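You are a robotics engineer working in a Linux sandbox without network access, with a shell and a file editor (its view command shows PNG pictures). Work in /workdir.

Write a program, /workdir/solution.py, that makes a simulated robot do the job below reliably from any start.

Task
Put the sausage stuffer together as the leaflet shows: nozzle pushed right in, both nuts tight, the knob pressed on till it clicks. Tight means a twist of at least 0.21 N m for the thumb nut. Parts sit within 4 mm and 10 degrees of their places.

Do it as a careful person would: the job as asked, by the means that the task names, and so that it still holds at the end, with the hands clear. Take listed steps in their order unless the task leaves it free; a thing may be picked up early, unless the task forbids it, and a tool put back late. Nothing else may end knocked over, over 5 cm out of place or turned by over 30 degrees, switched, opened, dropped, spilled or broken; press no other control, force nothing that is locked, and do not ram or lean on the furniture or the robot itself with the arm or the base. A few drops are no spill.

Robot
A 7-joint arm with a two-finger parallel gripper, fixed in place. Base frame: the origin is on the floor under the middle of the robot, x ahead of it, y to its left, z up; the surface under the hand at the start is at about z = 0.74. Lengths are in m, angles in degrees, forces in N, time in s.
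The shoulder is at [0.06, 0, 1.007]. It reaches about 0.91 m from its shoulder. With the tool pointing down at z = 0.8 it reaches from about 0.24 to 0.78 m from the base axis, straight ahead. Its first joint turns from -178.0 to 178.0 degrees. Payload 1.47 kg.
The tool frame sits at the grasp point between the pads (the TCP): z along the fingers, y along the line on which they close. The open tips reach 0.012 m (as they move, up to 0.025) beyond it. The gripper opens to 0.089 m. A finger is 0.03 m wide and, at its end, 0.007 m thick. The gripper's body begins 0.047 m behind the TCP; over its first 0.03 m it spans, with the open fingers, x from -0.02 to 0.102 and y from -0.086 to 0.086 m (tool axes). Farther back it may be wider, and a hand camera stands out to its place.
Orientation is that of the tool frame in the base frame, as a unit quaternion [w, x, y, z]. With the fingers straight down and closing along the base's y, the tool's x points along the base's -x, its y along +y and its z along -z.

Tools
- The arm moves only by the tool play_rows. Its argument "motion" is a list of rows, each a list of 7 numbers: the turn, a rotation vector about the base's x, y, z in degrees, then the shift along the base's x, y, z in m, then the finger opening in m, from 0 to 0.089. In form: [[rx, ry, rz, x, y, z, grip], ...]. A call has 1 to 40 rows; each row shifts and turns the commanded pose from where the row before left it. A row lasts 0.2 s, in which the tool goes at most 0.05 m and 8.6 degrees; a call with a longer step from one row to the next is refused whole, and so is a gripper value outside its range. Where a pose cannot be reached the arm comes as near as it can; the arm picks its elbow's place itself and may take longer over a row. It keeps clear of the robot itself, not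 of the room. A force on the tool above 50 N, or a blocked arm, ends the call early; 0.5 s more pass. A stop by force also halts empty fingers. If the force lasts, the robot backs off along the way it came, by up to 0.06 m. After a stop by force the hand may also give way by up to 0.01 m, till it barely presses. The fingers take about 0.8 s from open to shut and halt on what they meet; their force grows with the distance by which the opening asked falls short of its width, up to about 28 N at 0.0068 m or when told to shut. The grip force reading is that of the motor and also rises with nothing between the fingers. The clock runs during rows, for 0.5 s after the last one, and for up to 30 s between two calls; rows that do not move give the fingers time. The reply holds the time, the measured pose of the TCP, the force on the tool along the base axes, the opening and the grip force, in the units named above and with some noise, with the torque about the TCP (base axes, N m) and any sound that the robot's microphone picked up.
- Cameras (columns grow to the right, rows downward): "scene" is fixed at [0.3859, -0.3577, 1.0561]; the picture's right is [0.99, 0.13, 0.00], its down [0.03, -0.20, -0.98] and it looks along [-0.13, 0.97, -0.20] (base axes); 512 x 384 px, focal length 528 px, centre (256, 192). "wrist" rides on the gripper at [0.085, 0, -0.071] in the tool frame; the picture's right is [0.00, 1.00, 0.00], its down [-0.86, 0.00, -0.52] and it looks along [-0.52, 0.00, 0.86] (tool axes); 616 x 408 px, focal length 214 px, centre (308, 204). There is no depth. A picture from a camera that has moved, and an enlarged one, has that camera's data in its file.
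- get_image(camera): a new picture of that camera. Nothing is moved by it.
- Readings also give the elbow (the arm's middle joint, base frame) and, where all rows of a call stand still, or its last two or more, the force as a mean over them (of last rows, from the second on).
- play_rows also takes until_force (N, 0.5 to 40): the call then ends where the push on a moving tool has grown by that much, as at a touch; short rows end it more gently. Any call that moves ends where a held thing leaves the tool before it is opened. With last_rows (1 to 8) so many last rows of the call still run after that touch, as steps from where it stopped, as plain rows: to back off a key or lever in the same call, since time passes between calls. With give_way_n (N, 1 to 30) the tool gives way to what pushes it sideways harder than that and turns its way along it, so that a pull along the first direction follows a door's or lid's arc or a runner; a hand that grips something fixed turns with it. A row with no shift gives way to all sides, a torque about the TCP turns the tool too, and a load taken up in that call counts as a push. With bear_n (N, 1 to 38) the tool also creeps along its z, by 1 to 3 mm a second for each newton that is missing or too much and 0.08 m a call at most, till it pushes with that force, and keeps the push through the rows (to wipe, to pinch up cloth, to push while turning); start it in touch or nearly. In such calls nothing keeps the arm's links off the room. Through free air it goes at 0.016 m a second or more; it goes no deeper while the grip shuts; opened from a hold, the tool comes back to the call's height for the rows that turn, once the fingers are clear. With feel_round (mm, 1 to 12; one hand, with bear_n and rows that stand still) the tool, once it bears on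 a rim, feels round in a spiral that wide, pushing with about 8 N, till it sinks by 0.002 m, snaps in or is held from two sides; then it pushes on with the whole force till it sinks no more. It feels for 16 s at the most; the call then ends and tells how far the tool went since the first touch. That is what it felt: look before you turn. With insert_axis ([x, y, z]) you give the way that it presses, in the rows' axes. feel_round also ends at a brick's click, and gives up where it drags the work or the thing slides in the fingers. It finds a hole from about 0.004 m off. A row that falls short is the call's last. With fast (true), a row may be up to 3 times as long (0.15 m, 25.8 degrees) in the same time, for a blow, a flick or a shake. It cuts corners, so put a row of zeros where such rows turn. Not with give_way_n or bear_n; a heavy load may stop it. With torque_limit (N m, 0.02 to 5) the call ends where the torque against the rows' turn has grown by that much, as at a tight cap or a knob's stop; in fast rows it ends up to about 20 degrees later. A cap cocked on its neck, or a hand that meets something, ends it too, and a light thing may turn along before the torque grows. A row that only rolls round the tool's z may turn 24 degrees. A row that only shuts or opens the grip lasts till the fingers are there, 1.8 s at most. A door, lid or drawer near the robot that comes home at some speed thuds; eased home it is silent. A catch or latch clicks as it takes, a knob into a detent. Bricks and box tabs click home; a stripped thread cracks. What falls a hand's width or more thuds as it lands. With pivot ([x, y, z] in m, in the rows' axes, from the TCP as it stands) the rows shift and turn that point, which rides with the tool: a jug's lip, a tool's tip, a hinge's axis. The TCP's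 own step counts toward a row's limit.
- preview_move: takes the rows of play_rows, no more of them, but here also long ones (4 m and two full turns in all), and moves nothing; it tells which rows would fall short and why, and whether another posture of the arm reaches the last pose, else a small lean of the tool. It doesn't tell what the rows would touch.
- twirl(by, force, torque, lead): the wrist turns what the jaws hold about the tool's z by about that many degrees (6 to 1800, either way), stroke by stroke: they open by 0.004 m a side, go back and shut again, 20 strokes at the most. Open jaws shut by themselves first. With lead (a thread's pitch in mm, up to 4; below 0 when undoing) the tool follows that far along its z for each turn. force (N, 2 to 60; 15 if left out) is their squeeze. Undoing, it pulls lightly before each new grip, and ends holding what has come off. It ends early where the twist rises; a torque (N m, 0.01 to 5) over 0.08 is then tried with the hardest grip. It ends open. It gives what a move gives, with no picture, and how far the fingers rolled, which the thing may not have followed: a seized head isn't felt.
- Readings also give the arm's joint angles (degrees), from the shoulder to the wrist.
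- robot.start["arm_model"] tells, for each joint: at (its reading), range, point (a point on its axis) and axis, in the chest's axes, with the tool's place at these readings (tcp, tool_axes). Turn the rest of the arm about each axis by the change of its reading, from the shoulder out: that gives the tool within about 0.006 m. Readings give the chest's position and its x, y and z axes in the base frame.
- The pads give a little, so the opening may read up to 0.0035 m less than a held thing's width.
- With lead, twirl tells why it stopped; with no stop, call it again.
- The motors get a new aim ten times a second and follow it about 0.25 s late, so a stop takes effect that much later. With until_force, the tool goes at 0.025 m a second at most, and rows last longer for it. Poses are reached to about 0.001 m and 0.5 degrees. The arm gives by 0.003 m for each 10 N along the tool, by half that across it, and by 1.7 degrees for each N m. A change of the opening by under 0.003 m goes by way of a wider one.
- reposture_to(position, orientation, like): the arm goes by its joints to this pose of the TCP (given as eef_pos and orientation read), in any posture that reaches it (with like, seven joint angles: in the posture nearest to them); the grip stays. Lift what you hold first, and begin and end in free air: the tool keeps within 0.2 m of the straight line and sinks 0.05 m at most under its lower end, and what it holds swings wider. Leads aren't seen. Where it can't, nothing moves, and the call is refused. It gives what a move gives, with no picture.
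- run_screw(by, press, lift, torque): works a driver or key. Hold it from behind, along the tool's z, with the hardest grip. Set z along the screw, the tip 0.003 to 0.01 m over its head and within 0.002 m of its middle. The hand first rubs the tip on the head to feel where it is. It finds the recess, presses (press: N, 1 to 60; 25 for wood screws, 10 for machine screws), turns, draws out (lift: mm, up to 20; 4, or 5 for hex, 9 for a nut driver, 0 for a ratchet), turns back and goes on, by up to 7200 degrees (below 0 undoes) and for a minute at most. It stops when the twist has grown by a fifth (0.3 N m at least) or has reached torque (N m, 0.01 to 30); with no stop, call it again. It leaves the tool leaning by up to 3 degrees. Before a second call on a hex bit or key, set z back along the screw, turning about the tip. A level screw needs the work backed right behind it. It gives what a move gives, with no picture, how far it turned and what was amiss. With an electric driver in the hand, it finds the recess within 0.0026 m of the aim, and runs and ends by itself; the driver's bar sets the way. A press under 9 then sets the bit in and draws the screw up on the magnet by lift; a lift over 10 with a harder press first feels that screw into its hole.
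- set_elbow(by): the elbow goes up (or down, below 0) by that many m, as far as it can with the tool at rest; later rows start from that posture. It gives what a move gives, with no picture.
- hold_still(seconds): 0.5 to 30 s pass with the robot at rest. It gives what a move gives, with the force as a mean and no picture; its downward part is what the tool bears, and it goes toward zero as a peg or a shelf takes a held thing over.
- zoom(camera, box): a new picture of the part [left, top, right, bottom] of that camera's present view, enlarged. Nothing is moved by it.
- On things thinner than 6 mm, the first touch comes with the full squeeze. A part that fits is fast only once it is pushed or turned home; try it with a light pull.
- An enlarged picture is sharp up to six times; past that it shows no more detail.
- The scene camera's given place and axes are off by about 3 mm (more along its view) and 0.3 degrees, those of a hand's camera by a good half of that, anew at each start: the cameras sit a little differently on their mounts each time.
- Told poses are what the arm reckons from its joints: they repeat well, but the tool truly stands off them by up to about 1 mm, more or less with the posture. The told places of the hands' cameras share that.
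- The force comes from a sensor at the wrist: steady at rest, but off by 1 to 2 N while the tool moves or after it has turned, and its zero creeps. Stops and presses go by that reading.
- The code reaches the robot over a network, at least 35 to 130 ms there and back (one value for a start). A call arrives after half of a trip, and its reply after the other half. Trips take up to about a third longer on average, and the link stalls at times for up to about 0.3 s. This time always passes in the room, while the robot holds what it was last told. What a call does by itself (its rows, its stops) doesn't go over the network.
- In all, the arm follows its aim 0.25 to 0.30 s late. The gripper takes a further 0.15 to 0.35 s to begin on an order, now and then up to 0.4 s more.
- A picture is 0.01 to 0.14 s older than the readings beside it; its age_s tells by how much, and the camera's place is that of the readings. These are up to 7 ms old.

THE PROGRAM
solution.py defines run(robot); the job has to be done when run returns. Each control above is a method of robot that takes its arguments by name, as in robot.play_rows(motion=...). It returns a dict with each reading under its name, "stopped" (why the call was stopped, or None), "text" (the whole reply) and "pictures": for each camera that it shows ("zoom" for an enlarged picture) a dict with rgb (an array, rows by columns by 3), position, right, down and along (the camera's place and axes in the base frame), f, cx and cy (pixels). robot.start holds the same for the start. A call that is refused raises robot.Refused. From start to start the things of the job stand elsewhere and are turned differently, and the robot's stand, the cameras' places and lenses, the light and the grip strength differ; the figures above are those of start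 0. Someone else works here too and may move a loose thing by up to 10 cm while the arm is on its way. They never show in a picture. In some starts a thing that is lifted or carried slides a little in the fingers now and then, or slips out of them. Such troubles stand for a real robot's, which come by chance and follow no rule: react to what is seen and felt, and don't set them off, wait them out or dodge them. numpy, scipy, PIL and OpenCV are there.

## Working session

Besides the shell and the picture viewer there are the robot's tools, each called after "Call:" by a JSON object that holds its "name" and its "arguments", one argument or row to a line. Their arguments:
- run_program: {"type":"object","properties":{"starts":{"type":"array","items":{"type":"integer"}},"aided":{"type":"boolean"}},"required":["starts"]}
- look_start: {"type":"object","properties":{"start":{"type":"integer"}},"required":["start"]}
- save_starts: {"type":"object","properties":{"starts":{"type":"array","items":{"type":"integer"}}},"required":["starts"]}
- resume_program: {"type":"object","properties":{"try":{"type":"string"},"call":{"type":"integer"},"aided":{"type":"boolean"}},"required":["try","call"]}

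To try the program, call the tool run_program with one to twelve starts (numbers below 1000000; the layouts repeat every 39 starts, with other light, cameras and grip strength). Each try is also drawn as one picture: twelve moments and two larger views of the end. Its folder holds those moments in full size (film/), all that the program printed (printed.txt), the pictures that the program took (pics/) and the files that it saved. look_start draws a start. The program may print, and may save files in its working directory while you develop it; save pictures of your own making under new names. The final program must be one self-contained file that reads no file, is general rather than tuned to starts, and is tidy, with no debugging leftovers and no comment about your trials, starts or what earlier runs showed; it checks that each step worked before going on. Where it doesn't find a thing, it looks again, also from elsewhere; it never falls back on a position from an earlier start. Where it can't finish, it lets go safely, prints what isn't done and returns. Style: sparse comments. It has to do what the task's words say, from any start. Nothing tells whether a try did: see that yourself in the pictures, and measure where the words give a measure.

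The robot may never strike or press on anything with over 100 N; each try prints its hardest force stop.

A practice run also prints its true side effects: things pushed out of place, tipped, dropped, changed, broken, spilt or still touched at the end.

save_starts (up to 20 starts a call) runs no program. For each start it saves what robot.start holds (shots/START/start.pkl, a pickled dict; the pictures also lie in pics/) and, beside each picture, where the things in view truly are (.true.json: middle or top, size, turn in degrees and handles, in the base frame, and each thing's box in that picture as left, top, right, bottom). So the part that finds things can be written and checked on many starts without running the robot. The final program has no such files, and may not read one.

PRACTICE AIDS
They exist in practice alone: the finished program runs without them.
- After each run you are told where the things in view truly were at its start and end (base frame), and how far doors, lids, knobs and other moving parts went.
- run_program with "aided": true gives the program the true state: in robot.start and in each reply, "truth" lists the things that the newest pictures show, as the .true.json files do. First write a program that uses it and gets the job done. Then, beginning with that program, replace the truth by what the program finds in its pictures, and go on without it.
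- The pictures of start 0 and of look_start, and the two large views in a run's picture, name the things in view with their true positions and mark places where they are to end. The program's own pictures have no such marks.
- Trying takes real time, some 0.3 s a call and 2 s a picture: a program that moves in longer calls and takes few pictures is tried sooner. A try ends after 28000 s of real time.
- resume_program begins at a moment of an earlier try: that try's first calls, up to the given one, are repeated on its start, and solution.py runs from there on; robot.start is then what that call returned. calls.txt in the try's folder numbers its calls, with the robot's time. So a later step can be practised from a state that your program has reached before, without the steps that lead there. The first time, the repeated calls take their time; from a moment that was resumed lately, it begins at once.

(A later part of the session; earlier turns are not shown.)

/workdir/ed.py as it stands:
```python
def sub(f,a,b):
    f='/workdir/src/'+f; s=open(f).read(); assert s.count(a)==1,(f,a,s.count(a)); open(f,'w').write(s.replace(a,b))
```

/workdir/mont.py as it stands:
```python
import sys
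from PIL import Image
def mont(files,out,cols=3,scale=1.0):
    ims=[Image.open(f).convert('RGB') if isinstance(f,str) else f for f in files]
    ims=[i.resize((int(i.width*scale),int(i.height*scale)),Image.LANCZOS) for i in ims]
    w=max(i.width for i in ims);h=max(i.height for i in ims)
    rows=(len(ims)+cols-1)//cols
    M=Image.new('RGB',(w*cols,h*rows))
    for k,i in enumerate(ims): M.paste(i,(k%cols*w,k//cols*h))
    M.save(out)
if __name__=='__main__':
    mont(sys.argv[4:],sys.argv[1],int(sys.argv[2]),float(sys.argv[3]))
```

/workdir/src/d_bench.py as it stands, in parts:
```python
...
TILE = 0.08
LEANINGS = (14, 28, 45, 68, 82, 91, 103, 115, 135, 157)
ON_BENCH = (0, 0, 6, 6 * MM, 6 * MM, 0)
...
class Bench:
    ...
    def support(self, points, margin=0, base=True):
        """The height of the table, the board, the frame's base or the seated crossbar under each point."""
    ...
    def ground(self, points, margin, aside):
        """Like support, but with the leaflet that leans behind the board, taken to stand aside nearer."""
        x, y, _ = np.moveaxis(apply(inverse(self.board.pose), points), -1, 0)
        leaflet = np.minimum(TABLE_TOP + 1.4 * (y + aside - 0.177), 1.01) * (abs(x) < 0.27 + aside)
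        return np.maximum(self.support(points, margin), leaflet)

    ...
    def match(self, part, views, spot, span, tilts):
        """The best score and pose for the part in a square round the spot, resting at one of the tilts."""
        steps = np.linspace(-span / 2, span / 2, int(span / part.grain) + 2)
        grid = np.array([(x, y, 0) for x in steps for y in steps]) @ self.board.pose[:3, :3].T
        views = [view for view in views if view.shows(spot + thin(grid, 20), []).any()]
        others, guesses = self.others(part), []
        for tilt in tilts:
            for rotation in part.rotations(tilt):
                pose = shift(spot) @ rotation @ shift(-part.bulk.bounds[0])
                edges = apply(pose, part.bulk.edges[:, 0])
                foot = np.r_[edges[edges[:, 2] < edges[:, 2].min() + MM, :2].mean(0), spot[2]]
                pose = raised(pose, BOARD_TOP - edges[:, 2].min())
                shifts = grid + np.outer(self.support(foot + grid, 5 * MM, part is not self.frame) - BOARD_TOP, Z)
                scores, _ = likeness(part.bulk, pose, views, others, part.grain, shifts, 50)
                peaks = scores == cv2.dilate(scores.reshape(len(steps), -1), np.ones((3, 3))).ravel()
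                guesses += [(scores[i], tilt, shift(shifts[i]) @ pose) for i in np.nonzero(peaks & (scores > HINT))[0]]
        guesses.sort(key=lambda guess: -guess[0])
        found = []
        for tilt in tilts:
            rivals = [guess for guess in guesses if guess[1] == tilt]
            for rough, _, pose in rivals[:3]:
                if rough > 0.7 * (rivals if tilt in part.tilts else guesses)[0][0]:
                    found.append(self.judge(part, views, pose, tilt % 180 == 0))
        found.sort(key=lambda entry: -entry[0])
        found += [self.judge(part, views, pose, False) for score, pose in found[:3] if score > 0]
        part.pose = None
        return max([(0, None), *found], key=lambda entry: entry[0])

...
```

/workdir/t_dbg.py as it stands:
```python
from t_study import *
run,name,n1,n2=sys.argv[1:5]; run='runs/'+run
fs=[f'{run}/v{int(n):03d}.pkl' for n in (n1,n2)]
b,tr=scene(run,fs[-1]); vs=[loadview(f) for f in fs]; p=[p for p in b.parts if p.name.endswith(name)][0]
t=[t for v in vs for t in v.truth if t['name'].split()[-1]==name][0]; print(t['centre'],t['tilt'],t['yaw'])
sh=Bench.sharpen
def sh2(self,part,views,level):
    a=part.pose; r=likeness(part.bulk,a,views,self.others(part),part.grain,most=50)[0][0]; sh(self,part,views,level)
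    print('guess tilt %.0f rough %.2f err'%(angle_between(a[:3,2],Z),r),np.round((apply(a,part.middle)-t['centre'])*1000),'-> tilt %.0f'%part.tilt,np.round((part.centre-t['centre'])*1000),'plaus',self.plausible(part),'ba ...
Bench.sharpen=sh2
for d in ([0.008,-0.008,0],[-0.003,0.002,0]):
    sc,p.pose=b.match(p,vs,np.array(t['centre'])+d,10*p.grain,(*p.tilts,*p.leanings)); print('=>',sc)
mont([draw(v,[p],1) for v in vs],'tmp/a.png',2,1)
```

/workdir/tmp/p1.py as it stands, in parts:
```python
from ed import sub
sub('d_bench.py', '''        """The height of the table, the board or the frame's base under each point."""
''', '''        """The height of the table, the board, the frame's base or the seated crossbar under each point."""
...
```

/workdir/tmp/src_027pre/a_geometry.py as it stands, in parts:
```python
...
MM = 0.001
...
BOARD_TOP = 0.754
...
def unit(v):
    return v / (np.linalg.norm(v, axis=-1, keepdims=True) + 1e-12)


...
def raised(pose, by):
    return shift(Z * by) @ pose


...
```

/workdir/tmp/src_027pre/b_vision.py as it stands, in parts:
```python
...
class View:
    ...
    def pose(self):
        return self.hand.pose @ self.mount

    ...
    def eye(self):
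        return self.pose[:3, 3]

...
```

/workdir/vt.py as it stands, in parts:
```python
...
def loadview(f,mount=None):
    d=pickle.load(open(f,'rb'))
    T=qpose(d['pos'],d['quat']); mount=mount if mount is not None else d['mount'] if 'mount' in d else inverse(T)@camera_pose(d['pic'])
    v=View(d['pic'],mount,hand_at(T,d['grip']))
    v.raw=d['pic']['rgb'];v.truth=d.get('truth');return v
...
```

View /workdir/tmp/a.png

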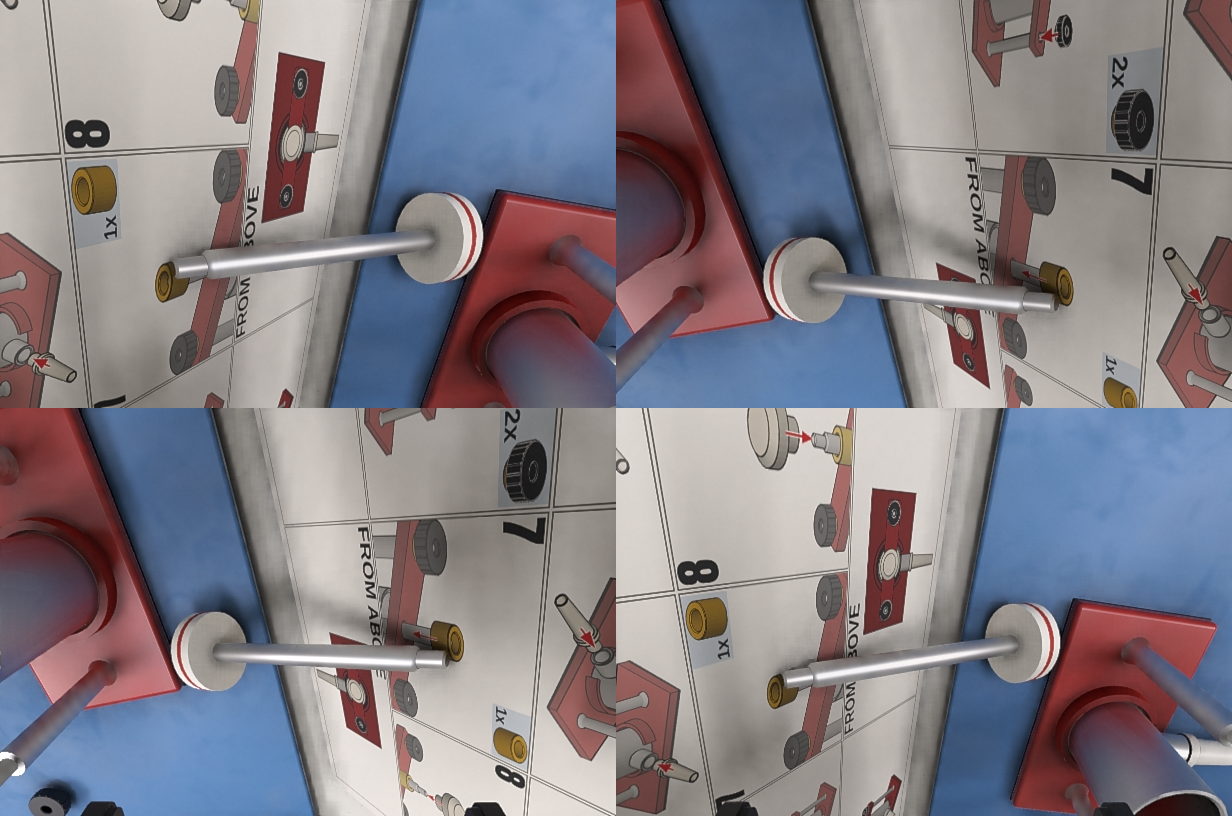

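```bash
cd /workdir; cat > tmp/t1.py <<'EOF'
from vt import *
vs=[loadview(f'runs/029_start90/v{n}.pkl') for n in (102,104,138,141)]
def tri(px):
    o=[];d=[]
    for v,p in zip(vs,px):
        if p is None: continue
        o.append(v.eye); d.append(unit(v.pose[:3,:3]@np.r_[(np.array(p)-v.middle)/v.f,1]))
    A=sum(np.eye(3)-np.outer(x,x) for x in d); return np.linalg.solve(A,sum((np.eye(3)-np.outer(x,x))@e for x,e in zip(d,o)))
for name,px in dict(ring=[(171,283),(441,283),(448,233),(165,282)], tip=[(176,270),(441,302),(448,250),(170,270)], cross=[(62,156),(545,152),(500,104),(72,180)], plan=[(292,143),(348,325),(343,283),(273,155)],foot=[(355,143),None,None,(330,150)]).items():
    p=tri(px); print(name,np.round(p,4),'model',0.74+1.4*(p[0]-0.45-0.177))
print([t for t in vs[0].truth if 'leaflet' in t['name'] or 'piston' in t['name']])
EOF
PYTHONPATH=.:$PYTHONPATH python3 tmp/t1.py
```

```text
ring [ 0.6938 -0.0094  0.8672] model 0.8334602076025475
tip [ 0.692  -0.0166  0.8692] model 0.8309358587464687
cross [ 0.8096 -0.0021  0.6881] model 0.9956774667984126
plan [ 0.6517 -0.0602  0.7949] model 0.7746223321504921
foot [ 0.62   -0.0616  0.7567] model 0.7301819444276665
[{'name': 'stuffer piston', 'centre': [0.624, -0.019, 0.822], 'size': [0.051, 0.049, 0.167], 'yaw': -88.0, 'tilt': 54, 'foot_top_z': [0.753, 0.89]}, {'name': 'sausage stuffer leaflet', 'centre': [0.72, 0.04, 0.873], 'size': [0.42, 0.193, 0.265], 'yaw': -90.0, 'tilt': 0, 'foot_top_z': [0.74, 1.005]}]
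```

```bash
cd /workdir; cat > tmp/p3.py <<'EOF'
from ed import sub
sub('d_bench.py', "TABLE_TOP + 1.4 * (y + aside - 0.177)", "TABLE_TOP + 1.9 * (y + aside - 0.177)")
sub('d_bench.py', "LEANINGS = (14, 28, 45, 68, 82, 91, 103, 115, 135, 157)", "LEANINGS = (14, 25, 35, 45, 55, 68, 82, 91, 103, 115, 135, 157)")
sub('d_bench.py', '''                pose = raised(pose, BOARD_TOP - edges[:, 2].min())
                shifts = grid + np.outer(self.support(foot + grid, 5 * MM, part is not self.frame) - BOARD_TOP, Z)
''', '''                heights = self.support(foot + grid, 5 * MM, part is not self.frame)
                height = heights[abs(heights - spot[2]).argmin()]
                pose, shifts = raised(pose, height - edges[:, 2].min()), grid + np.outer(heights - height, Z)
''')
EOF
PYTHONPATH=.:$PYTHONPATH python3 tmp/p3.py; export OMP_NUM_THREADS=1; (timeout 500 python3 t_study.py runs/029_start90 > tmp/o1.txt; cat tmp/o1.txt; timeout 200 python3 t_dbg.py 029_start90 piston 102 104 | cut -c1-170 | grep "tilt [456]. \|=>" )
```

```text
ok  029_start90/v018.pkl barrel near=True old=0.57 new=0.57 err=0 tilt=0/0 8s
ok  029_start90/v022.pkl piston near=True old=0.76 new=0.76 err=1 tilt=0/0 3s
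ok  029_start90/v027.pkl stop ring near=True old=0.94 new=0.94 err=0 tilt=0/0 1s
ok  029_start90/v032.pkl first nut near=True old=0.87 new=0.84 err=0 tilt=0/0 2s
BAD 029_start90/v102.pkl piston near=True old=0.34 new=0.49 err=7 tilt=60/54 3s
ok  029_start90/v106.pkl piston near=False old=0.36 new=0.25 err=453 tilt=107/54 3s
ok  029_start90/v112.pkl piston near=False old=0.36 new=0.27 err=355 tilt=93/54 3s
ok  029_start90/v117.pkl piston near=False old=0.27 new=0.28 err=5 tilt=60/54 4s
ok  029_start90/v121.pkl piston near=False old=0.12 new=0.29 err=533 tilt=99/54 3s
BAD 029_start90/v138.pkl piston near=True old=0.48 new=0.50 err=4 tilt=58/54 4s
ok  029_start90/v144.pkl piston near=False old=0.34 new=0.34 err=89 tilt=0/54 4s
ok  029_start90/v148.pkl piston near=False old=0.34 new=0.39 err=99 tilt=0/54 3s
ok  029_start90/v152.pkl piston near=False old=0.39 new=0.39 err=100 tilt=95/54 3s
ok  029_start90/v156.pkl piston near=False old=0.36 new=0.36 err=93 tilt=0/54 3s
ok  029_start90/v172.pkl piston near=False old=0.19 new=0.07 err=554 tilt=0/54 3s
ok  029_start90/v178.pkl piston near=False old=0.30 new=0.33 err=117 tilt=0/54 3s
BAD 029_start90/v182.pkl piston near=True old=0.47 new=0.51 err=1 tilt=54/54 4s
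ok  029_start90/v186.pkl piston near=False old=0.40 new=0.39 err=103 tilt=99/54 4s
ok  029_start90/v190.pkl piston near=False old=0.32 new=0.34 err=59 tilt=0/54 3s
16 19
guess tilt 45 rough 0.51 err [ 5. 17. -5.] -> tilt 36 [ 0. 17. -4.] plaus True bal False score 0.31 1.00 all 0.28 0.21
guess tilt 45 rough 0.39 err [11. -5. -5.] -> tilt 44 [12. -3. -2.] plaus True bal False score 0.34 1.00 all 0.32 0.30
guess tilt 45 rough 0.46 err [ -6. -33.  -5.] -> tilt 42 [-11. -40. -20.] plaus False bal False score 0.40 0.97 all 0.38 0.37
guess tilt 55 rough 0.60 err [-0.  0.  1.] -> tilt 54 [ 0. -0.  0.] plaus True bal True score 0.60 1.00 all 0.55 0.60
guess tilt 55 rough 0.51 err [ -0.  17. -13.] -> tilt 53 [ -1.  18. -15.] plaus True bal False score 0.34 1.00 all 0.27 0.27
guess tilt 55 rough 0.42 err [ -6.  22. -13.] -> tilt 56 [ -3.  21. -25.] plaus False bal False score 0.32 1.00 all 0.28 0.28
guess tilt 68 rough 0.44 err [ -0.  22. -27.] -> tilt 68 [ -2.  21. -33.] plaus True bal False score 0.31 1.00 all 0.31 0.31
guess tilt 68 rough 0.46 err [ -6. -16. -27.] -> tilt 68 [ -7. -17. -43.] plaus False bal False score 0.31 1.00 all 0.30 0.30
guess tilt 68 rough 0.37 err [ -6.  -5. -27.] -> tilt 68 [ -5.  -3. -33.] plaus True bal False score 0.32 1.00 all 0.32 0.32
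guess tilt 54 rough 0.57 err [ 0. -0.  0.] -> tilt 54 [ 0. -0.  0.] plaus True bal True score 0.60 1.00 all 0.55 0.60
=> 0.490952666460757
guess tilt 35 rough 0.54 err [ 5. 32.  1.] -> tilt 40 [ 1. 31. -2.] plaus True bal False score 0.36 1.00 all 0.31 0.28
guess tilt 45 rough 0.55 err [-0. 21. -5.] -> tilt 41 [-1. 20.  4.] plaus True bal False score 0.31 1.00 all 0.30 0.26
guess tilt 45 rough 0.49 err [ 5. 27. -5.] -> tilt 43 [ 1. 27.  3.] plaus True bal False score 0.34 1.00 all 0.32 0.26
guess tilt 45 rough 0.49 err [-0. 32. -5.] -> tilt 46 [-1. 31. -4.] plaus True bal False score 0.32 1.00 all 0.29 0.29
guess tilt 55 rough 0.63 err [-0. -1.  1.] -> tilt 54 [ 0. -0.  0.] plaus True bal True score 0.60 1.00 all 0.55 0.60
guess tilt 55 rough 0.55 err [ -0.  32. -13.] -> tilt 51 [-0. 33. -7.] plaus True bal False score 0.32 1.00 all 0.28 0.28
guess tilt 55 rough 0.41 err [ -0. -12. -13.] -> tilt 58 [ -1. -10. -27.] plaus False bal False score 0.28 1.00 all 0.27 0.27
guess tilt 68 rough 0.51 err [ -0.  -1. -27.] -> tilt 70 [ -4.  -5. -45.] plaus False bal False score 0.30 1.00 all 0.29 0.29
guess tilt 68 rough 0.41 err [ -0.  27. -27.] -> tilt 73 [ -0.  27. -27.] plaus True bal False score 0.32 1.00 all 0.29 0.29
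guess tilt 68 rough 0.50 err [ -0.  10. -27.] -> tilt 67 [ -2.   8. -32.] plaus True bal False score 0.31 1.00 all 0.28 0.28
guess tilt 54 rough 0.57 err [ 0. -0.  0.] -> tilt 54 [ 0. -0.  0.] plaus True bal True score 0.60 1.00 all 0.55 0.60
=> 0.490952666460757
```

```bash
cd /workdir; awk '/STEP barrel/,/STEP nozzle/' runs/029_start86/log.txt | cut -c1-210 | grep -v "go<travel<views\|grip<views\|pic wrist\|overlook" | tail -n +12 | head -60
```

```text
  #28 raise_elbow<travel<views_round t=75/322 p=[0.0143, 0.6341, 1.0501] F=[-0.3, 0.5, 0.1] g=0.0888 q=[76, 28, 31, 73, -28, 76, 64]  out of reach, approached as far as the arm can: row 1
  #29 raise_elbow<travel<views_round t=76/323 p=[0.0143, 0.6341, 1.0501] F=[-0.3, 0.5, 0.0] g=0.0888 q=[76, 28, 31, 73, -28, 76, 64]  out of reach, approached as far as the arm can: row 1
   @ barrel studied 0.64 c=[132.7 625.1 809. ] tilt=0.0 yaw=47.0 ERR=[ 0.7  0.1 -0. ] true tilt=0 yaw=47.0
   @ piston candidate 0.77 c=[423.9 165.9 837.5] tilt=0.0 yaw=0.0 ERR=[ 0.9 -1.1  0.5] true tilt=0 yaw=48.0
   @ nozzle candidate 0.63 c=[ 18.2 667.6 770.6] tilt=89.7 yaw=-44.7 ERR=[ 0.2 -1.4 -0.4] true tilt=90 yaw=-45.0
   @ knob candidate 0.82 c=[370.9 212.2 771. ] tilt=0.0 yaw=-0.0 ERR=[ 0.9 -0.8  0. ] true tilt=0 yaw=0.0
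   @ stop ring candidate 0.53 c=[209.6 288.  762.9] tilt=0.0 yaw=-0.0 ERR=[ 0.6 -1.  -0.1] true tilt=0 yaw=46.0
  #34 raise_elbow<travel<views_round t=115/506 p=[0.1236, 0.6315, 0.9753] F=[-0.3, 0.1, 0.1] g=0.0888 q=[66, 37, 29, 68, -17, 79, -71]  out of reach, approached as far as the arm can: row 1
   @ stop ring studied 0.95 c=[209.1 288.7 762.9] tilt=0.0 yaw=0.0 ERR=[ 0.1 -0.3 -0.1] true tilt=0 yaw=46.0
   @ first nut candidate 0.87 c=[266.  303.9 763. ] tilt=0.0 yaw=-0.0 ERR=[ 1.  -1.1  0. ] true tilt=0 yaw=70.0
   @ second nut candidate 0.75 c=[315.4 181.7 763. ] tilt=0.0 yaw=-0.0 ERR=[ 1.4 -0.3  0. ] true tilt=0 yaw=165.0
  #39 raise_elbow<travel<views_round t=128/524 p=[0.21, 0.2879, 0.9752] F=[-0.3, 0.4, 0.2] g=0.0888 q=[45, -30, 15, 143, 8, 67, 72]  out of reach, approached as far as the arm can: row 1
   @ second nut studied 0.85 c=[314.6 182.5 763.5] tilt=7.8 yaw=-40.7 ERR=[0.6 0.5 0.5] true tilt=0 yaw=165.0
  #44 go<travel<take t=145/547 p=[0.1233, 0.6332, 0.8997] F=[-0.4, 0.4, 0.0] g=0.078 q=[89, 37, -6, 77, 4, 67, 37] 
   @ barrel refit 0.02 moved 3.0 c=[131.9 628.  809. ] tilt=0.0 yaw=44.2 ERR=[80.9 13.  -0. ] true tilt=0 yaw=39.0
   @ barrel studied 0.14 c=[ 92.9 614.8 811.3] tilt=10.1 yaw=-93.7 ERR=[41.9 -0.2  2.3] true tilt=0 yaw=39.0
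  #51 nudge<withdraw<attempt t=160/569 p=[0.1228, 0.6366, 1.0598] F=[-0.1, 0.2, 0.2] g=0.088 q=[78, 41, 13, 44, -9, 95, -77] 
   @ barrel candidate 0.60 c=[ 51.  614.1 809. ] tilt=0.0 yaw=39.2 ERR=[ 0.  -0.9 -0. ] true tilt=0 yaw=39.0
   @ barrel studied 0.59 c=[ 50.8 615.  809. ] tilt=0.0 yaw=39.4 ERR=[-0.2  0.  -0. ] true tilt=0 yaw=39.0
  #62 raise_elbow<travel<take t=220/702 p=[0.0433, 0.6237, 0.9742] F=[-0.3, 0.4, 0.5] g=0.088 q=[71, 34, 30, 73, -17, 77, -71]  out of reach, approached as far as the arm can: row 1
  #63 raise_elbow<travel<take t=221/704 p=[0.0432, 0.6236, 0.9744] F=[0.0, 0.1, 0.4] g=0.088 q=[85, 31, 10, 73, -5, 76, -77]  out of reach, approached as far as the arm can: row 1
  #64 go<travel<take t=224/706 p=[0.0436, 0.6234, 0.9003] F=[0.1, 0.3, 0.4] g=0.078 q=[77, 35, 20, 82, -12, 66, -126] 
   @ barrel refit 0.51 moved 0.6 c=[ 50.5 614.5 809. ] tilt=0.0 yaw=39.6 ERR=[-0.5 -0.5  0. ] true tilt=0 yaw=39.0
  #67 take<carry<bring t=226/710 p=[0.0438, 0.6235, 0.9005] F=[-0.1, 0.2, 0.4] g=0.078 q=[77, 35, 20, 82, -12, 65, -126] 
  #68 feel<take<carry t=229/713 p=[0.0435, 0.6226, 0.8455] F=[0.2, -0.1, 0.2] g=0.078 q=[78, 38, 17, 86, -12, 58, -126] 
  #69 grip<take<carry t=230/716 p=[0.0433, 0.6228, 0.8458] F=[0.0, 0.2, 0.0] g=0.0576 q=[78, 38, 17, 86, -12, 58, -126] 
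   @ barrel gripped, 126 edges c=[ 50.7 614.3 809. ] tilt=0.1 yaw=39.6 ERR=[-0.3  0.3 -0. ] true tilt=0 yaw=39.0
  #71 nudge<lift<carry t=232/720 p=[0.0437, 0.623, 0.8754] F=[0.1, -0.3, -2.1] g=0.0576 q=[78, 36, 18, 84, -12, 62, -126] 
   hold barrel 0.89 [ 0. -0.  0.] [ 0. -0. -0.]
   @ barrel held c=[ 51.  614.5 838.6] tilt=0.1 yaw=39.6 ERR=[ 0.   0.5 -0.4] true tilt=0 yaw=39.0
  #73 go<travel<insert t=240/737 p=[0.2404, 0.5101, 0.8931] F=[-2.1, -0.7, 5.7] g=0.0592 q=[68, 18, 3, 106, -1, 56, -69] 
   hold barrel 0.49 [ 0.2 -0.6  0.1] [-2.6 -0.2  2.5]
   @ barrel held c=[234.1 500.4 854. ] tilt=0.9 yaw=-45.1 ERR=[ 6.1  5.4 17. ] true tilt=10 yaw=-40.0
   @ frame assembly 0.67 0.34 c=[240.7 509.2 830.5] tilt=0.0 yaw=-44.6 ERR=[0.7 0.2 0.5] true tilt=0 yaw=-45.0
   @ frame as base c=[240.7 509.2 830.5] tilt=0.0 yaw=-44.6 ERR=[0.7 0.2 0.5] true tilt=0 yaw=-45.0
  #76 place_exactly<insert<carry t=242/743 p=[0.2419, 0.5116, 0.892] F=[-0.4, -3.5, 15.2] g=0.0596 q=[68, 18, 3, 106, 0, 56, -70] 
  #77 feel<slide_in<insert t=243/747 p=[0.2442, 0.5139, 0.891] F=[-0.6, -0.9, 1.9] g=0.0592 q=[67, 19, 3, 106, 0, 55, -70] stopped in row 5: the force on the tool changed by as much as was aske
   short barrel 28.7
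  #78 slide_in<insert<carry t=254/774 p=[0.2406, 0.5128, 0.8813] F=[0.2, -0.7, -0.4] g=0.0568 q=[66, 19, 5, 107, -2, 54, -71] stopped in row 2: it sank and bears again, or is held from two sides;  the tool went
  #79 feel<slide_in<insert t=255/778 p=[0.2406, 0.5128, 0.8812] F=[-0.2, -0.6, 0.2] g=0.0568 q=[66, 19, 5, 107, -2, 54, -71] stopped in row 4: the force on the tool changed by as much as was aske
   short barrel 18.9
  #80 slide_in<insert<carry t=272/821 p=[0.2384, 0.5118, 0.8803] F=[-0.4, -2.5, 5.1] g=0.0564 q=[65, 19, 7, 108, -2, 54, -70]  the tool went since the first touch: [-0.0026, -0.0009, -0.0007]
  #81 feel<slide_in<insert t=273/824 p=[0.2389, 0.512, 0.8804] F=[0.0, -0.3, 0.4] g=0.0564 q=[64, 19, 7, 107, -2, 54, -71] stopped in row 3: the force on the tool changed by as much as was aske
   short barrel 18.1
   hold barrel 0.56 [-0.3  5.8 -0.1] [ 9.6  0.4 18.5]
   @ barrel held c=[229.6 504.9 822.5] tilt=5.8 yaw=-41.7 ERR=[-3.4  3.9 -1.5] true tilt=1 yaw=-36.0
  #83 grip<release<carry t=275/827 p=[0.2377, 0.5115, 0.8804] F=[0.1, -0.1, 0.0] g=0.0772 q=[64, 19, 7, 108, -2, 54, -71] 
  #84 nudge<release<carry t=276/829 p=[0.2382, 0.5113, 0.9119] F=[0.1, 0.0, 0.1] g=0.0772 q=[64, 17, 8, 105, -2, 58, -72] 
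   @ frame assembly 0.73 0.70 c=[241.  509.2 830.5] tilt=0.0 yaw=-44.7 ERR=[1.  0.2 0.5] true tilt=0 yaw=-45.0
   verify barrel [-0.  -0.2  8. ] [-0.3 -0.  -0.6] 0.68
   @ barrel verified c=[233.8 500.  822.3] tilt=0.2 yaw=-36.7 ERR=[ 0.8  0.  -0.7] true tilt=0 yaw=-37.0
  #90 nudge<withdraw<attempt t=289/839 p=[0.2277, 0.5055, 1.0602] F=[0.0, 0.1, 0.1] g=0.0884 q=[75, 10, -4, 89, 1, 80, 109] 
  #91 go<travel<take t=291/840 p=[0.2398, 0.5089, 0.9134] F=[-0.1, 0.1, 0.1] g=0.0772 q=[77, 16, -8, 106, 3, 58, 114] 
   @ barrel refit 0.67 moved 0.0 c=[233.7 500.  822.3] tilt=0.2 yaw=-37.3 ERR=[ 0.7  0.  -0.7] true tilt=0 yaw=-37.0
  #94 take<carry<bring t=292/844 p=[0.2397, 0.5091, 0.9138] F=[-0.1, 0.0, 0.1] g=0.0772 q=[77, 16, -8, 106, 3, 58, 114] 
  #95 feel<take<carry t=296/847 p=[0.2396, 0.5086, 0.8586] F=[0.2, 0.0, -0.1] g=0.0772 q=[77, 20, -7, 110, 3, 50, 113] 
  #96 grip<take<carry t=298/850 p=[0.2397, 0.5085, 0.8588] F=[0.3, 0.3, -0.2] g=0.0576 q=[77, 20, -7, 110, 3, 50, 113] 
   @ barrel gripped, 118 edges c=[232.9 499.3 822.4] tilt=0.2 yaw=-37.3 ERR=[ 0.9  0.3 -0.6] true tilt=0 yaw=-37.0
  #98 feel<lift<carry t=300/855 p=[0.2392, 0.5086, 0.8887] F=[-0.1, 0.0, -1.7] g=0.0576 q=[77, 18, -7, 108, 3, 55, 114] 
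   hold barrel 0.89 [0. 0. 0.] [-0. -0.  0.]
```

```bash
cd /workdir; awk '/STEP barrel/,/STEP piston/' runs/029_start92/log.txt | cut -c1-190 | grep -v "go<travel<views\|grip<views\|pic wrist\|overlook\|raise_elbow\|grip<\|nudge<" | tail -n +12 | head -100
```

```text
   @ second nut candidate 0.85 c=[297.  295.3 763. ] tilt=0.0 yaw=-0.0 ERR=[ 0.  -0.7  0. ] true tilt=0 yaw=100.0
  #29 go<travel<take t=94/422 p=[0.1272, 0.4153, 0.9005] F=[-0.1, -0.1, 0.2] g=0.078 q=[54, -5, 26, 133, 3, 51, -26] 
   @ barrel refit 0.62 moved 0.5 c=[134.9 424.1 809. ] tilt=0.0 yaw=135.3 ERR=[-1.1  0.1 -0. ] true tilt=0 yaw=136.0
  #32 take<carry<bring t=95/428 p=[0.1276, 0.4163, 0.8996] F=[0.0, -0.2, 0.4] g=0.078 q=[54, -4, 26, 133, 2, 51, -26] 
  #33 feel<take<carry t=99/430 p=[0.1273, 0.4161, 0.8455] F=[0.0, 0.1, 0.0] g=0.078 q=[54, 2, 27, 137, -2, 42, -23] 
   @ barrel gripped, 115 edges c=[135.3 424.3 809. ] tilt=0.1 yaw=135.3 ERR=[-0.7  0.3  0. ] true tilt=0 yaw=136.0
   hold barrel 0.85 [-0.  0.  0.] [ 0. -0. -0.]
   @ barrel held c=[135.1 424.5 838.7] tilt=0.1 yaw=135.3 ERR=[-0.9 -0.5 -0.3] true tilt=0 yaw=136.0
  #38 go<travel<insert t=112/478 p=[0.1785, 0.48, 0.911] F=[0.2, -0.1, 0.5] g=0.0 q=[52, 9, 25, 117, -5, 55, -20] stopped in row 9: the held thing left the tool; the commanded pose is 
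   @ barrel candidate 0.53 c=[152.4 445.3 809. ] tilt=0.0 yaw=121.5 ERR=[-0.6 -0.7 -0. ] true tilt=0 yaw=122.0
   @ barrel studied 0.66 c=[152.3 445.6 809. ] tilt=0.0 yaw=121.6 ERR=[-0.7 -0.4 -0. ] true tilt=0 yaw=122.0
  #64 go<travel<take t=198/686 p=[0.1411, 0.4398, 0.9003] F=[-0.6, -0.1, -0.4] g=0.0775 q=[44, 1, 36, 128, 0, 52, -10] 
   @ barrel refit 0.55 moved 0.4 c=[152.1 445.9 809. ] tilt=0.0 yaw=121.5 ERR=[-0.9 -0.1  0. ] true tilt=0 yaw=122.0
  #67 take<carry<bring t=200/691 p=[0.1413, 0.4397, 0.9003] F=[-0.6, 0.0, -0.3] g=0.0775 q=[44, 1, 36, 128, 0, 52, -10] 
  #68 feel<take<carry t=203/694 p=[0.1416, 0.4398, 0.8451] F=[-0.2, -0.2, 0.0] g=0.0775 q=[44, 8, 35, 131, -6, 43, -6] 
   @ barrel gripped, 117 edges c=[151.4 445.9 809. ] tilt=0.1 yaw=121.5 ERR=[-0.6 -0.1 -0. ] true tilt=0 yaw=122.0
   hold barrel 0.92 [ 0.  0. -0.] [-0. -0.  0.]
   @ barrel held c=[151.  446.  839.2] tilt=0.1 yaw=121.5 ERR=[-1.   0.   0.2] true tilt=0 yaw=122.0
  #77 go<travel<insert t=225/734 p=[0.3113, 0.4391, 0.8889] F=[-0.4, -0.3, -2.3] g=0.0569 q=[57, 12, 4, 116, -1, 53, 138] 
  #78 go<travel<insert t=226/736 p=[0.3113, 0.439, 0.8887] F=[-0.2, -0.4, -1.9] g=0.0569 q=[57, 12, 4, 116, -1, 53, 138] 
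   hold barrel 0.62 [0.1 0.  0.1] [ 0.5 -0.1  0.3]
   @ barrel held c=[303.4 430.1 852.3] tilt=0.3 yaw=-45.6 ERR=[ 0.4 -0.9  0.3] true tilt=0 yaw=-49.0
   @ frame assembly 0.87 0.48 c=[311.  438.5 830.5] tilt=0.0 yaw=-45.1 ERR=[-0.   0.5  0.5] true tilt=0 yaw=-45.0
   @ frame as base c=[311.  438.5 830.5] tilt=0.0 yaw=-45.1 ERR=[-0.   0.5  0.5] true tilt=0 yaw=-45.0
  #81 place_exactly<insert<carry t=227/741 p=[0.311, 0.4397, 0.8776] F=[0.0, -0.1, -1.9] g=0.0569 q=[57, 13, 4, 116, -1, 51, 138] 
  #82 feel<slide_in<insert t=230/744 p=[0.3114, 0.4395, 0.8698] F=[0.0, 0.2, -1.9] g=0.0569 q=[57, 14, 4, 117, -1, 50, 138] stopped in row 8: the force on the tool changed by as much as was 
   short barrel 10.4
  #83 slide_in<insert<carry t=233/753 p=[0.3108, 0.4377, 0.859] F=[-0.2, 0.0, -1.6] g=0.0564 q=[56, 14, 4, 118, -1, 48, 138] stopped in row 2: it sank and bears again, or is held from two si
  #84 feel<slide_in<insert t=234/755 p=[0.311, 0.438, 0.8591] F=[0.0, 0.0, -2.0] g=0.0564 q=[56, 14, 4, 118, -1, 48, 138] stopped in row 3: the force on the tool changed by as much as was as
   short barrel -0.3
   @ frame assembly 0.77 0.70 c=[311.1 438.1 830.5] tilt=0.0 yaw=-45.1 ERR=[0.1 0.1 0.5] true tilt=0 yaw=-45.0
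   verify barrel [-0.1  0.  -5.9] [ 0.3 -0.7 -1.2] 0.59
   @ barrel verified c=[302.6 430.3 821.8] tilt=0.1 yaw=-51.1 ERR=[ 0.6  0.3 -1.2] true tilt=0 yaw=-51.0
  #93 go<travel<take t=253/772 p=[0.3113, 0.4378, 0.9122] F=[0.1, 0.0, 0.0] g=0.0772 q=[50, 10, 11, 114, -2, 56, -88] 
   @ barrel refit 0.44 moved 0.5 c=[302.3 430.7 821.8] tilt=0.1 yaw=-50.3 ERR=[ 0.3  0.7 -1.2] true tilt=0 yaw=-51.0
  #96 take<carry<bring t=254/776 p=[0.3114, 0.4378, 0.9125] F=[0.2, 0.1, 0.1] g=0.0772 q=[50, 10, 11, 114, -2, 56, -88] 
  #97 feel<take<carry t=258/779 p=[0.3113, 0.4382, 0.8577] F=[-0.1, 0.0, -0.1] g=0.0772 q=[50, 15, 11, 118, -4, 48, -87] 
   @ barrel gripped, 122 edges c=[302.3 430.6 821.8] tilt=0.1 yaw=-50.3 ERR=[ 0.3  0.6 -1.2] true tilt=0 yaw=-51.0
  #100 feel<lift<carry t=262/787 p=[0.311, 0.438, 0.8889] F=[-0.1, 0.0, -2.0] g=0.0571 q=[49, 12, 11, 116, -3, 53, -88] 
   hold barrel 0.89 [-0.  0.  0.] [-0. -0.  0.]
   @ barrel held c=[302.1 430.7 852.8] tilt=0.2 yaw=-50.3 ERR=[ 0.1 -0.3 -1.2] true tilt=0 yaw=-51.0
  #102 go<travel<insert t=263/789 p=[0.311, 0.4379, 0.8878] F=[0.0, 0.0, -2.3] g=0.0571 q=[49, 12, 12, 116, -3, 52, -93] 
   hold barrel 0.91 [ 0. -0. -0.] [0. 0. 0.]
   @ barrel held c=[302.8 429.8 851.7] tilt=0.2 yaw=-45.1 ERR=[-0.2 -0.2 -1.3] true tilt=0 yaw=-46.0
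   @ frame assembly 0.82 0.47 c=[310.8 438.1 830.5] tilt=0.0 yaw=-45.1 ERR=[-0.2  0.1  0.5] true tilt=0 yaw=-45.0
   @ frame as base c=[310.8 438.1 830.5] tilt=0.0 yaw=-45.1 ERR=[-0.2  0.1  0.5] true tilt=0 yaw=-45.0
  #105 place_exactly<insert<carry t=265/793 p=[0.3111, 0.4386, 0.8772] F=[0.1, 0.0, -1.7] g=0.0571 q=[49, 13, 12, 116, -4, 51, -92] 
  #106 feel<slide_in<insert t=268/798 p=[0.3109, 0.4382, 0.8579] F=[-0.1, 0.1, -2.1] g=0.0571 q=[49, 15, 12, 118, -4, 48, -92] stopped in row 13: the force on the tool changed by as much as 
   short barrel -1.2
   @ frame assembly 0.75 0.71 c=[311.  438.3 830.5] tilt=0.0 yaw=-45.1 ERR=[-0.   0.3  0.5] true tilt=0 yaw=-45.0
   verify barrel [ 0.2  0.1 -0.3] [-0.1  0.4 -0.9] 0.61
   @ barrel verified c=[302.9 430.7 822.1] tilt=0.2 yaw=-45.5 ERR=[-0.1  0.7 -0.9] true tilt=0 yaw=-46.0
   @ barrel seated c=[303.1 430.6 823. ] tilt=0.1 yaw=-45.8 ERR=[0.1 0.6 0. ] true tilt=0 yaw=-46.0
STEP nozzle pushed in
  #114 go<travel<take t=290/818 p=[0.2294, 0.3832, 0.9652] F=[0.4, 0.1, -0.3] g=0.0319 q=[58, -9, 7, 127, 1, 62, 5] 
   @ piston refit 0.83 moved 0.7 c=[229.8 382.2 837.5] tilt=0.0 yaw=0.0 ERR=[-0.2 -0.8  0.5] true tilt=0 yaw=-19.0
  #117 take<carry<park t=291/822 p=[0.2303, 0.382, 0.9654] F=[-0.1, -0.1, -0.2] g=0.0319 q=[58, -10, 7, 128, 1, 62, 5] 
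  #118 feel<take<carry t=296/825 p=[0.2295, 0.3819, 0.8908] F=[0.1, -0.1, 0.2] g=0.0319 q=[58, -4, 8, 135, 0, 49, 6] 
   @ piston gripped, 135 edges c=[229.8 382.2 837.5] tilt=0.2 yaw=0.0 ERR=[-0.2  0.2 -0.5] true tilt=0 yaw=-19.0
   hold piston 0.94 [ 0. -0.  0.] [ 0. -0.  0.]
   @ piston held c=[229.9 382.1 867.9] tilt=0.2 yaw=0.0 ERR=[-0.1  0.1 -0.1] true tilt=0 yaw=-19.0
  #123 go<travel<insert t=306/846 p=[0.1397, 0.4805, 0.907] F=[0.2, 0.1, -0.7] g=0.0115 q=[64, 7, 17, 119, -3, 54, 8] 
   hold piston 0.91 [-0.  0. -0.] [ 0. -0.  0.]
   @ piston held c=[139.9 480.7 853.5] tilt=0.2 yaw=14.9 ERR=[-0.1 -0.3  0.5] true tilt=0 yaw=-4.0
  #125 place_exactly<insert<carry t=307/848 p=[0.1398, 0.4804, 0.9014] F=[0.1, 0.3, -0.7] g=0.0115 q=[64, 8, 17, 119, -3, 54, 8] 
  #126 feel<slide_in<insert t=309/852 p=[0.14, 0.4799, 0.891] F=[0.2, -0.6, 0.4] g=0.0115 q=[64, 9, 17, 120, -4, 52, 8] stopped in row 9: the force on the tool changed by as much as was aske
   short piston 0.0
   @ piston refit 0.90 moved 0.8 c=[140.  479.3 837.5] tilt=0.0 yaw=14.9 ERR=[-0.  -0.7  0.5] true tilt=0 yaw=-4.0
  #130 go<travel<take t=319/862 p=[0.0843, 0.5926, 0.8309] F=[0.0, -0.3, -0.2] g=0.0316 q=[64, 32, 30, 103, -32, 46, -114] 
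   @ nozzle refit 0.84 moved 1.7 c=[ 89.  597.2 770.2] tilt=90.4 yaw=-45.2 ERR=[ 0.  -0.8 -0.8] true tilt=90 yaw=-45.0
  #134 take<carry<bring t=322/867 p=[0.0844, 0.593, 0.8294] F=[0.0, -0.2, -0.3] g=0.0348 q=[64, 32, 30, 103, -32, 45, -114] 
  #135 feel<take<carry t=325/869 p=[0.0848, 0.593, 0.7839] F=[0.1, 0.0, 0.2] g=0.0348 q=[65, 37, 27, 104, -36, 41, -111] 
   @ nozzle gripped, 68 edges c=[ 88.9 597.3 770.2] tilt=90.4 yaw=-45.2 ERR=[-0.1 -0.7 -0.8] true tilt=90 yaw=-45.0
   hold nozzle 0.9 [-0. -0. -0.] [-0. -0.  0.]
   @ nozzle held c=[ 89.  597.4 799.9] tilt=90.3 yaw=-45.3 ERR=[ 0.  -0.6 -1.1] true tilt=90 yaw=-45.0
  #140 go<travel<insert t=341/893 p=[0.2282, 0.3579, 0.802] F=[-0.2, -0.2, -0.1] g=0.0192 q=[31, 0, 34, 152, -11, 20, -149] 
   hold nozzle 0.5 [-0.1  3.3 -0.6] [3.2 0.3 2.3]
   @ nozzle held c=[230.6 360.  787.9] tilt=86.4 yaw=-45.2 ERR=[-2.4 -3.   4.9] true tilt=105 yaw=-45.0
   @ barrel as base c=[302.9 430.4 823. ] tilt=0.1 yaw=-45.8 ERR=[-0.1  0.4  0. ] true tilt=0 yaw=-46.0
  #143 place_exactly<insert<carry t=342/897 p=[0.2366, 0.3667, 0.8019] F=[0.0, -0.1, 0.0] g=0.0192 q=[30, 2, 33, 152, -21, 16, -141] 
  #144 feel<slide_in<insert t=344/900 p=[0.2379, 0.3675, 0.8009] F=[-0.7, -0.7, -0.4] g=0.0192 q=[30, 2, 33, 151, -21, 17, -141] stopped in row 7: the force on the tool changed by as much as
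   short nozzle 20.5
  #145 slide_in<insert<carry t=347/907 p=[0.2427, 0.3732, 0.7999] F=[-0.8, -0.3, -0.3] g=0.0192 q=[30, 4, 33, 149, -22, 17, -140] stopped in row 2: it sank and bears again, or is held from t
  #146 feel<slide_in<insert t=349/910 p=[0.2426, 0.3731, 0.7996] F=[-0.8, -1.3, -0.6] g=0.0192 q=[30, 4, 33, 149, -23, 17, -140] stopped in row 5: the force on the tool changed by as much as
   short nozzle 13.3
  #147 slide_in<insert<carry t=366/947 p=[0.2481, 0.3742, 0.8028] F=[-6.8, -4.9, 0.8] g=0.0192 q=[32, 4, 32, 147, -29, 22, -135]  the tool went since the first touch: [0.0052, 0.001, 0.0041]
  #148 feel<slide_in<insert t=367/951 p=[0.2482, 0.3742, 0.8029] F=[-2.6, -1.5, 0.6] g=0.0192 q=[32, 4, 32, 147, -29, 22, -135] stopped in row 4: the force on the tool changed by as much as 
   short nozzle 8.5
  #149 slide_in<insert<carry t=380/975 p=[0.2527, 0.3775, 0.8094] F=[-0.8, -1.2, 0.5] g=0.0187 q=[33, 5, 32, 144, -35, 27, -130] stopped in row 2: it sank and bears again, or is held from tw
  #150 feel<slide_in<insert t=381/979 p=[0.2528, 0.3769, 0.8086] F=[-0.8, -0.3, -0.2] g=0.0187 q=[33, 5, 32, 144, -35, 27, -130] stopped in row 5: the force on the tool changed by as much as
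   short nozzle 3.3
  #151 slide_in<insert<carry t=399/1012 p=[0.256, 0.3798, 0.8141] F=[-5.6, -5.0, 2.7] g=0.0187 q=[34, 5, 32, 142, -36, 30, -128]  the tool went since the first touch: [0.0032, 0.0024, 0.0057
  #152 feel<slide_in<insert t=400/1016 p=[0.2562, 0.3797, 0.8144] F=[-1.2, -1.7, 1.0] g=0.0187 q=[34, 5, 32, 143, -36, 30, -128] stopped in row 4: the force on the tool changed by as much as
   short nozzle -1.2
   @ frame assembly 0.61 0.19 c=[311.6 439.  830.5] tilt=0.0 yaw=-43.4 ERR=[-0.4 -0.   0.5] true tilt=0 yaw=-45.0
   verify nozzle [  1.9 -15.8   3.7] [ 2.1 -2.3 15.6] 0.2
   @ nozzle verified c=[263.2 379.3 794.6] tilt=101.9 yaw=-41.5 ERR=[16.2 20.3 29.6] true tilt=95 yaw=-20.0
   @ nozzle candidate 0.63 c=[246.3 357.7 766.8] tilt=94.8 yaw=-18.7 ERR=[-0.7 -1.3  1.8] true tilt=95 yaw=-20.0
   @ nozzle studied 0.74 c=[246.4 357.  766.2] tilt=95.0 yaw=-18.8 ERR=[-0.6 -2.   1.2] true tilt=95 yaw=-20.0
  #184 go<travel<take t=479/1102 p=[0.2426, 0.3511, 0.8271] F=[-0.1, 0.4, 0.4] g=0.0389 q=[19, -6, 45, 152, 15, 24, 159] 
```

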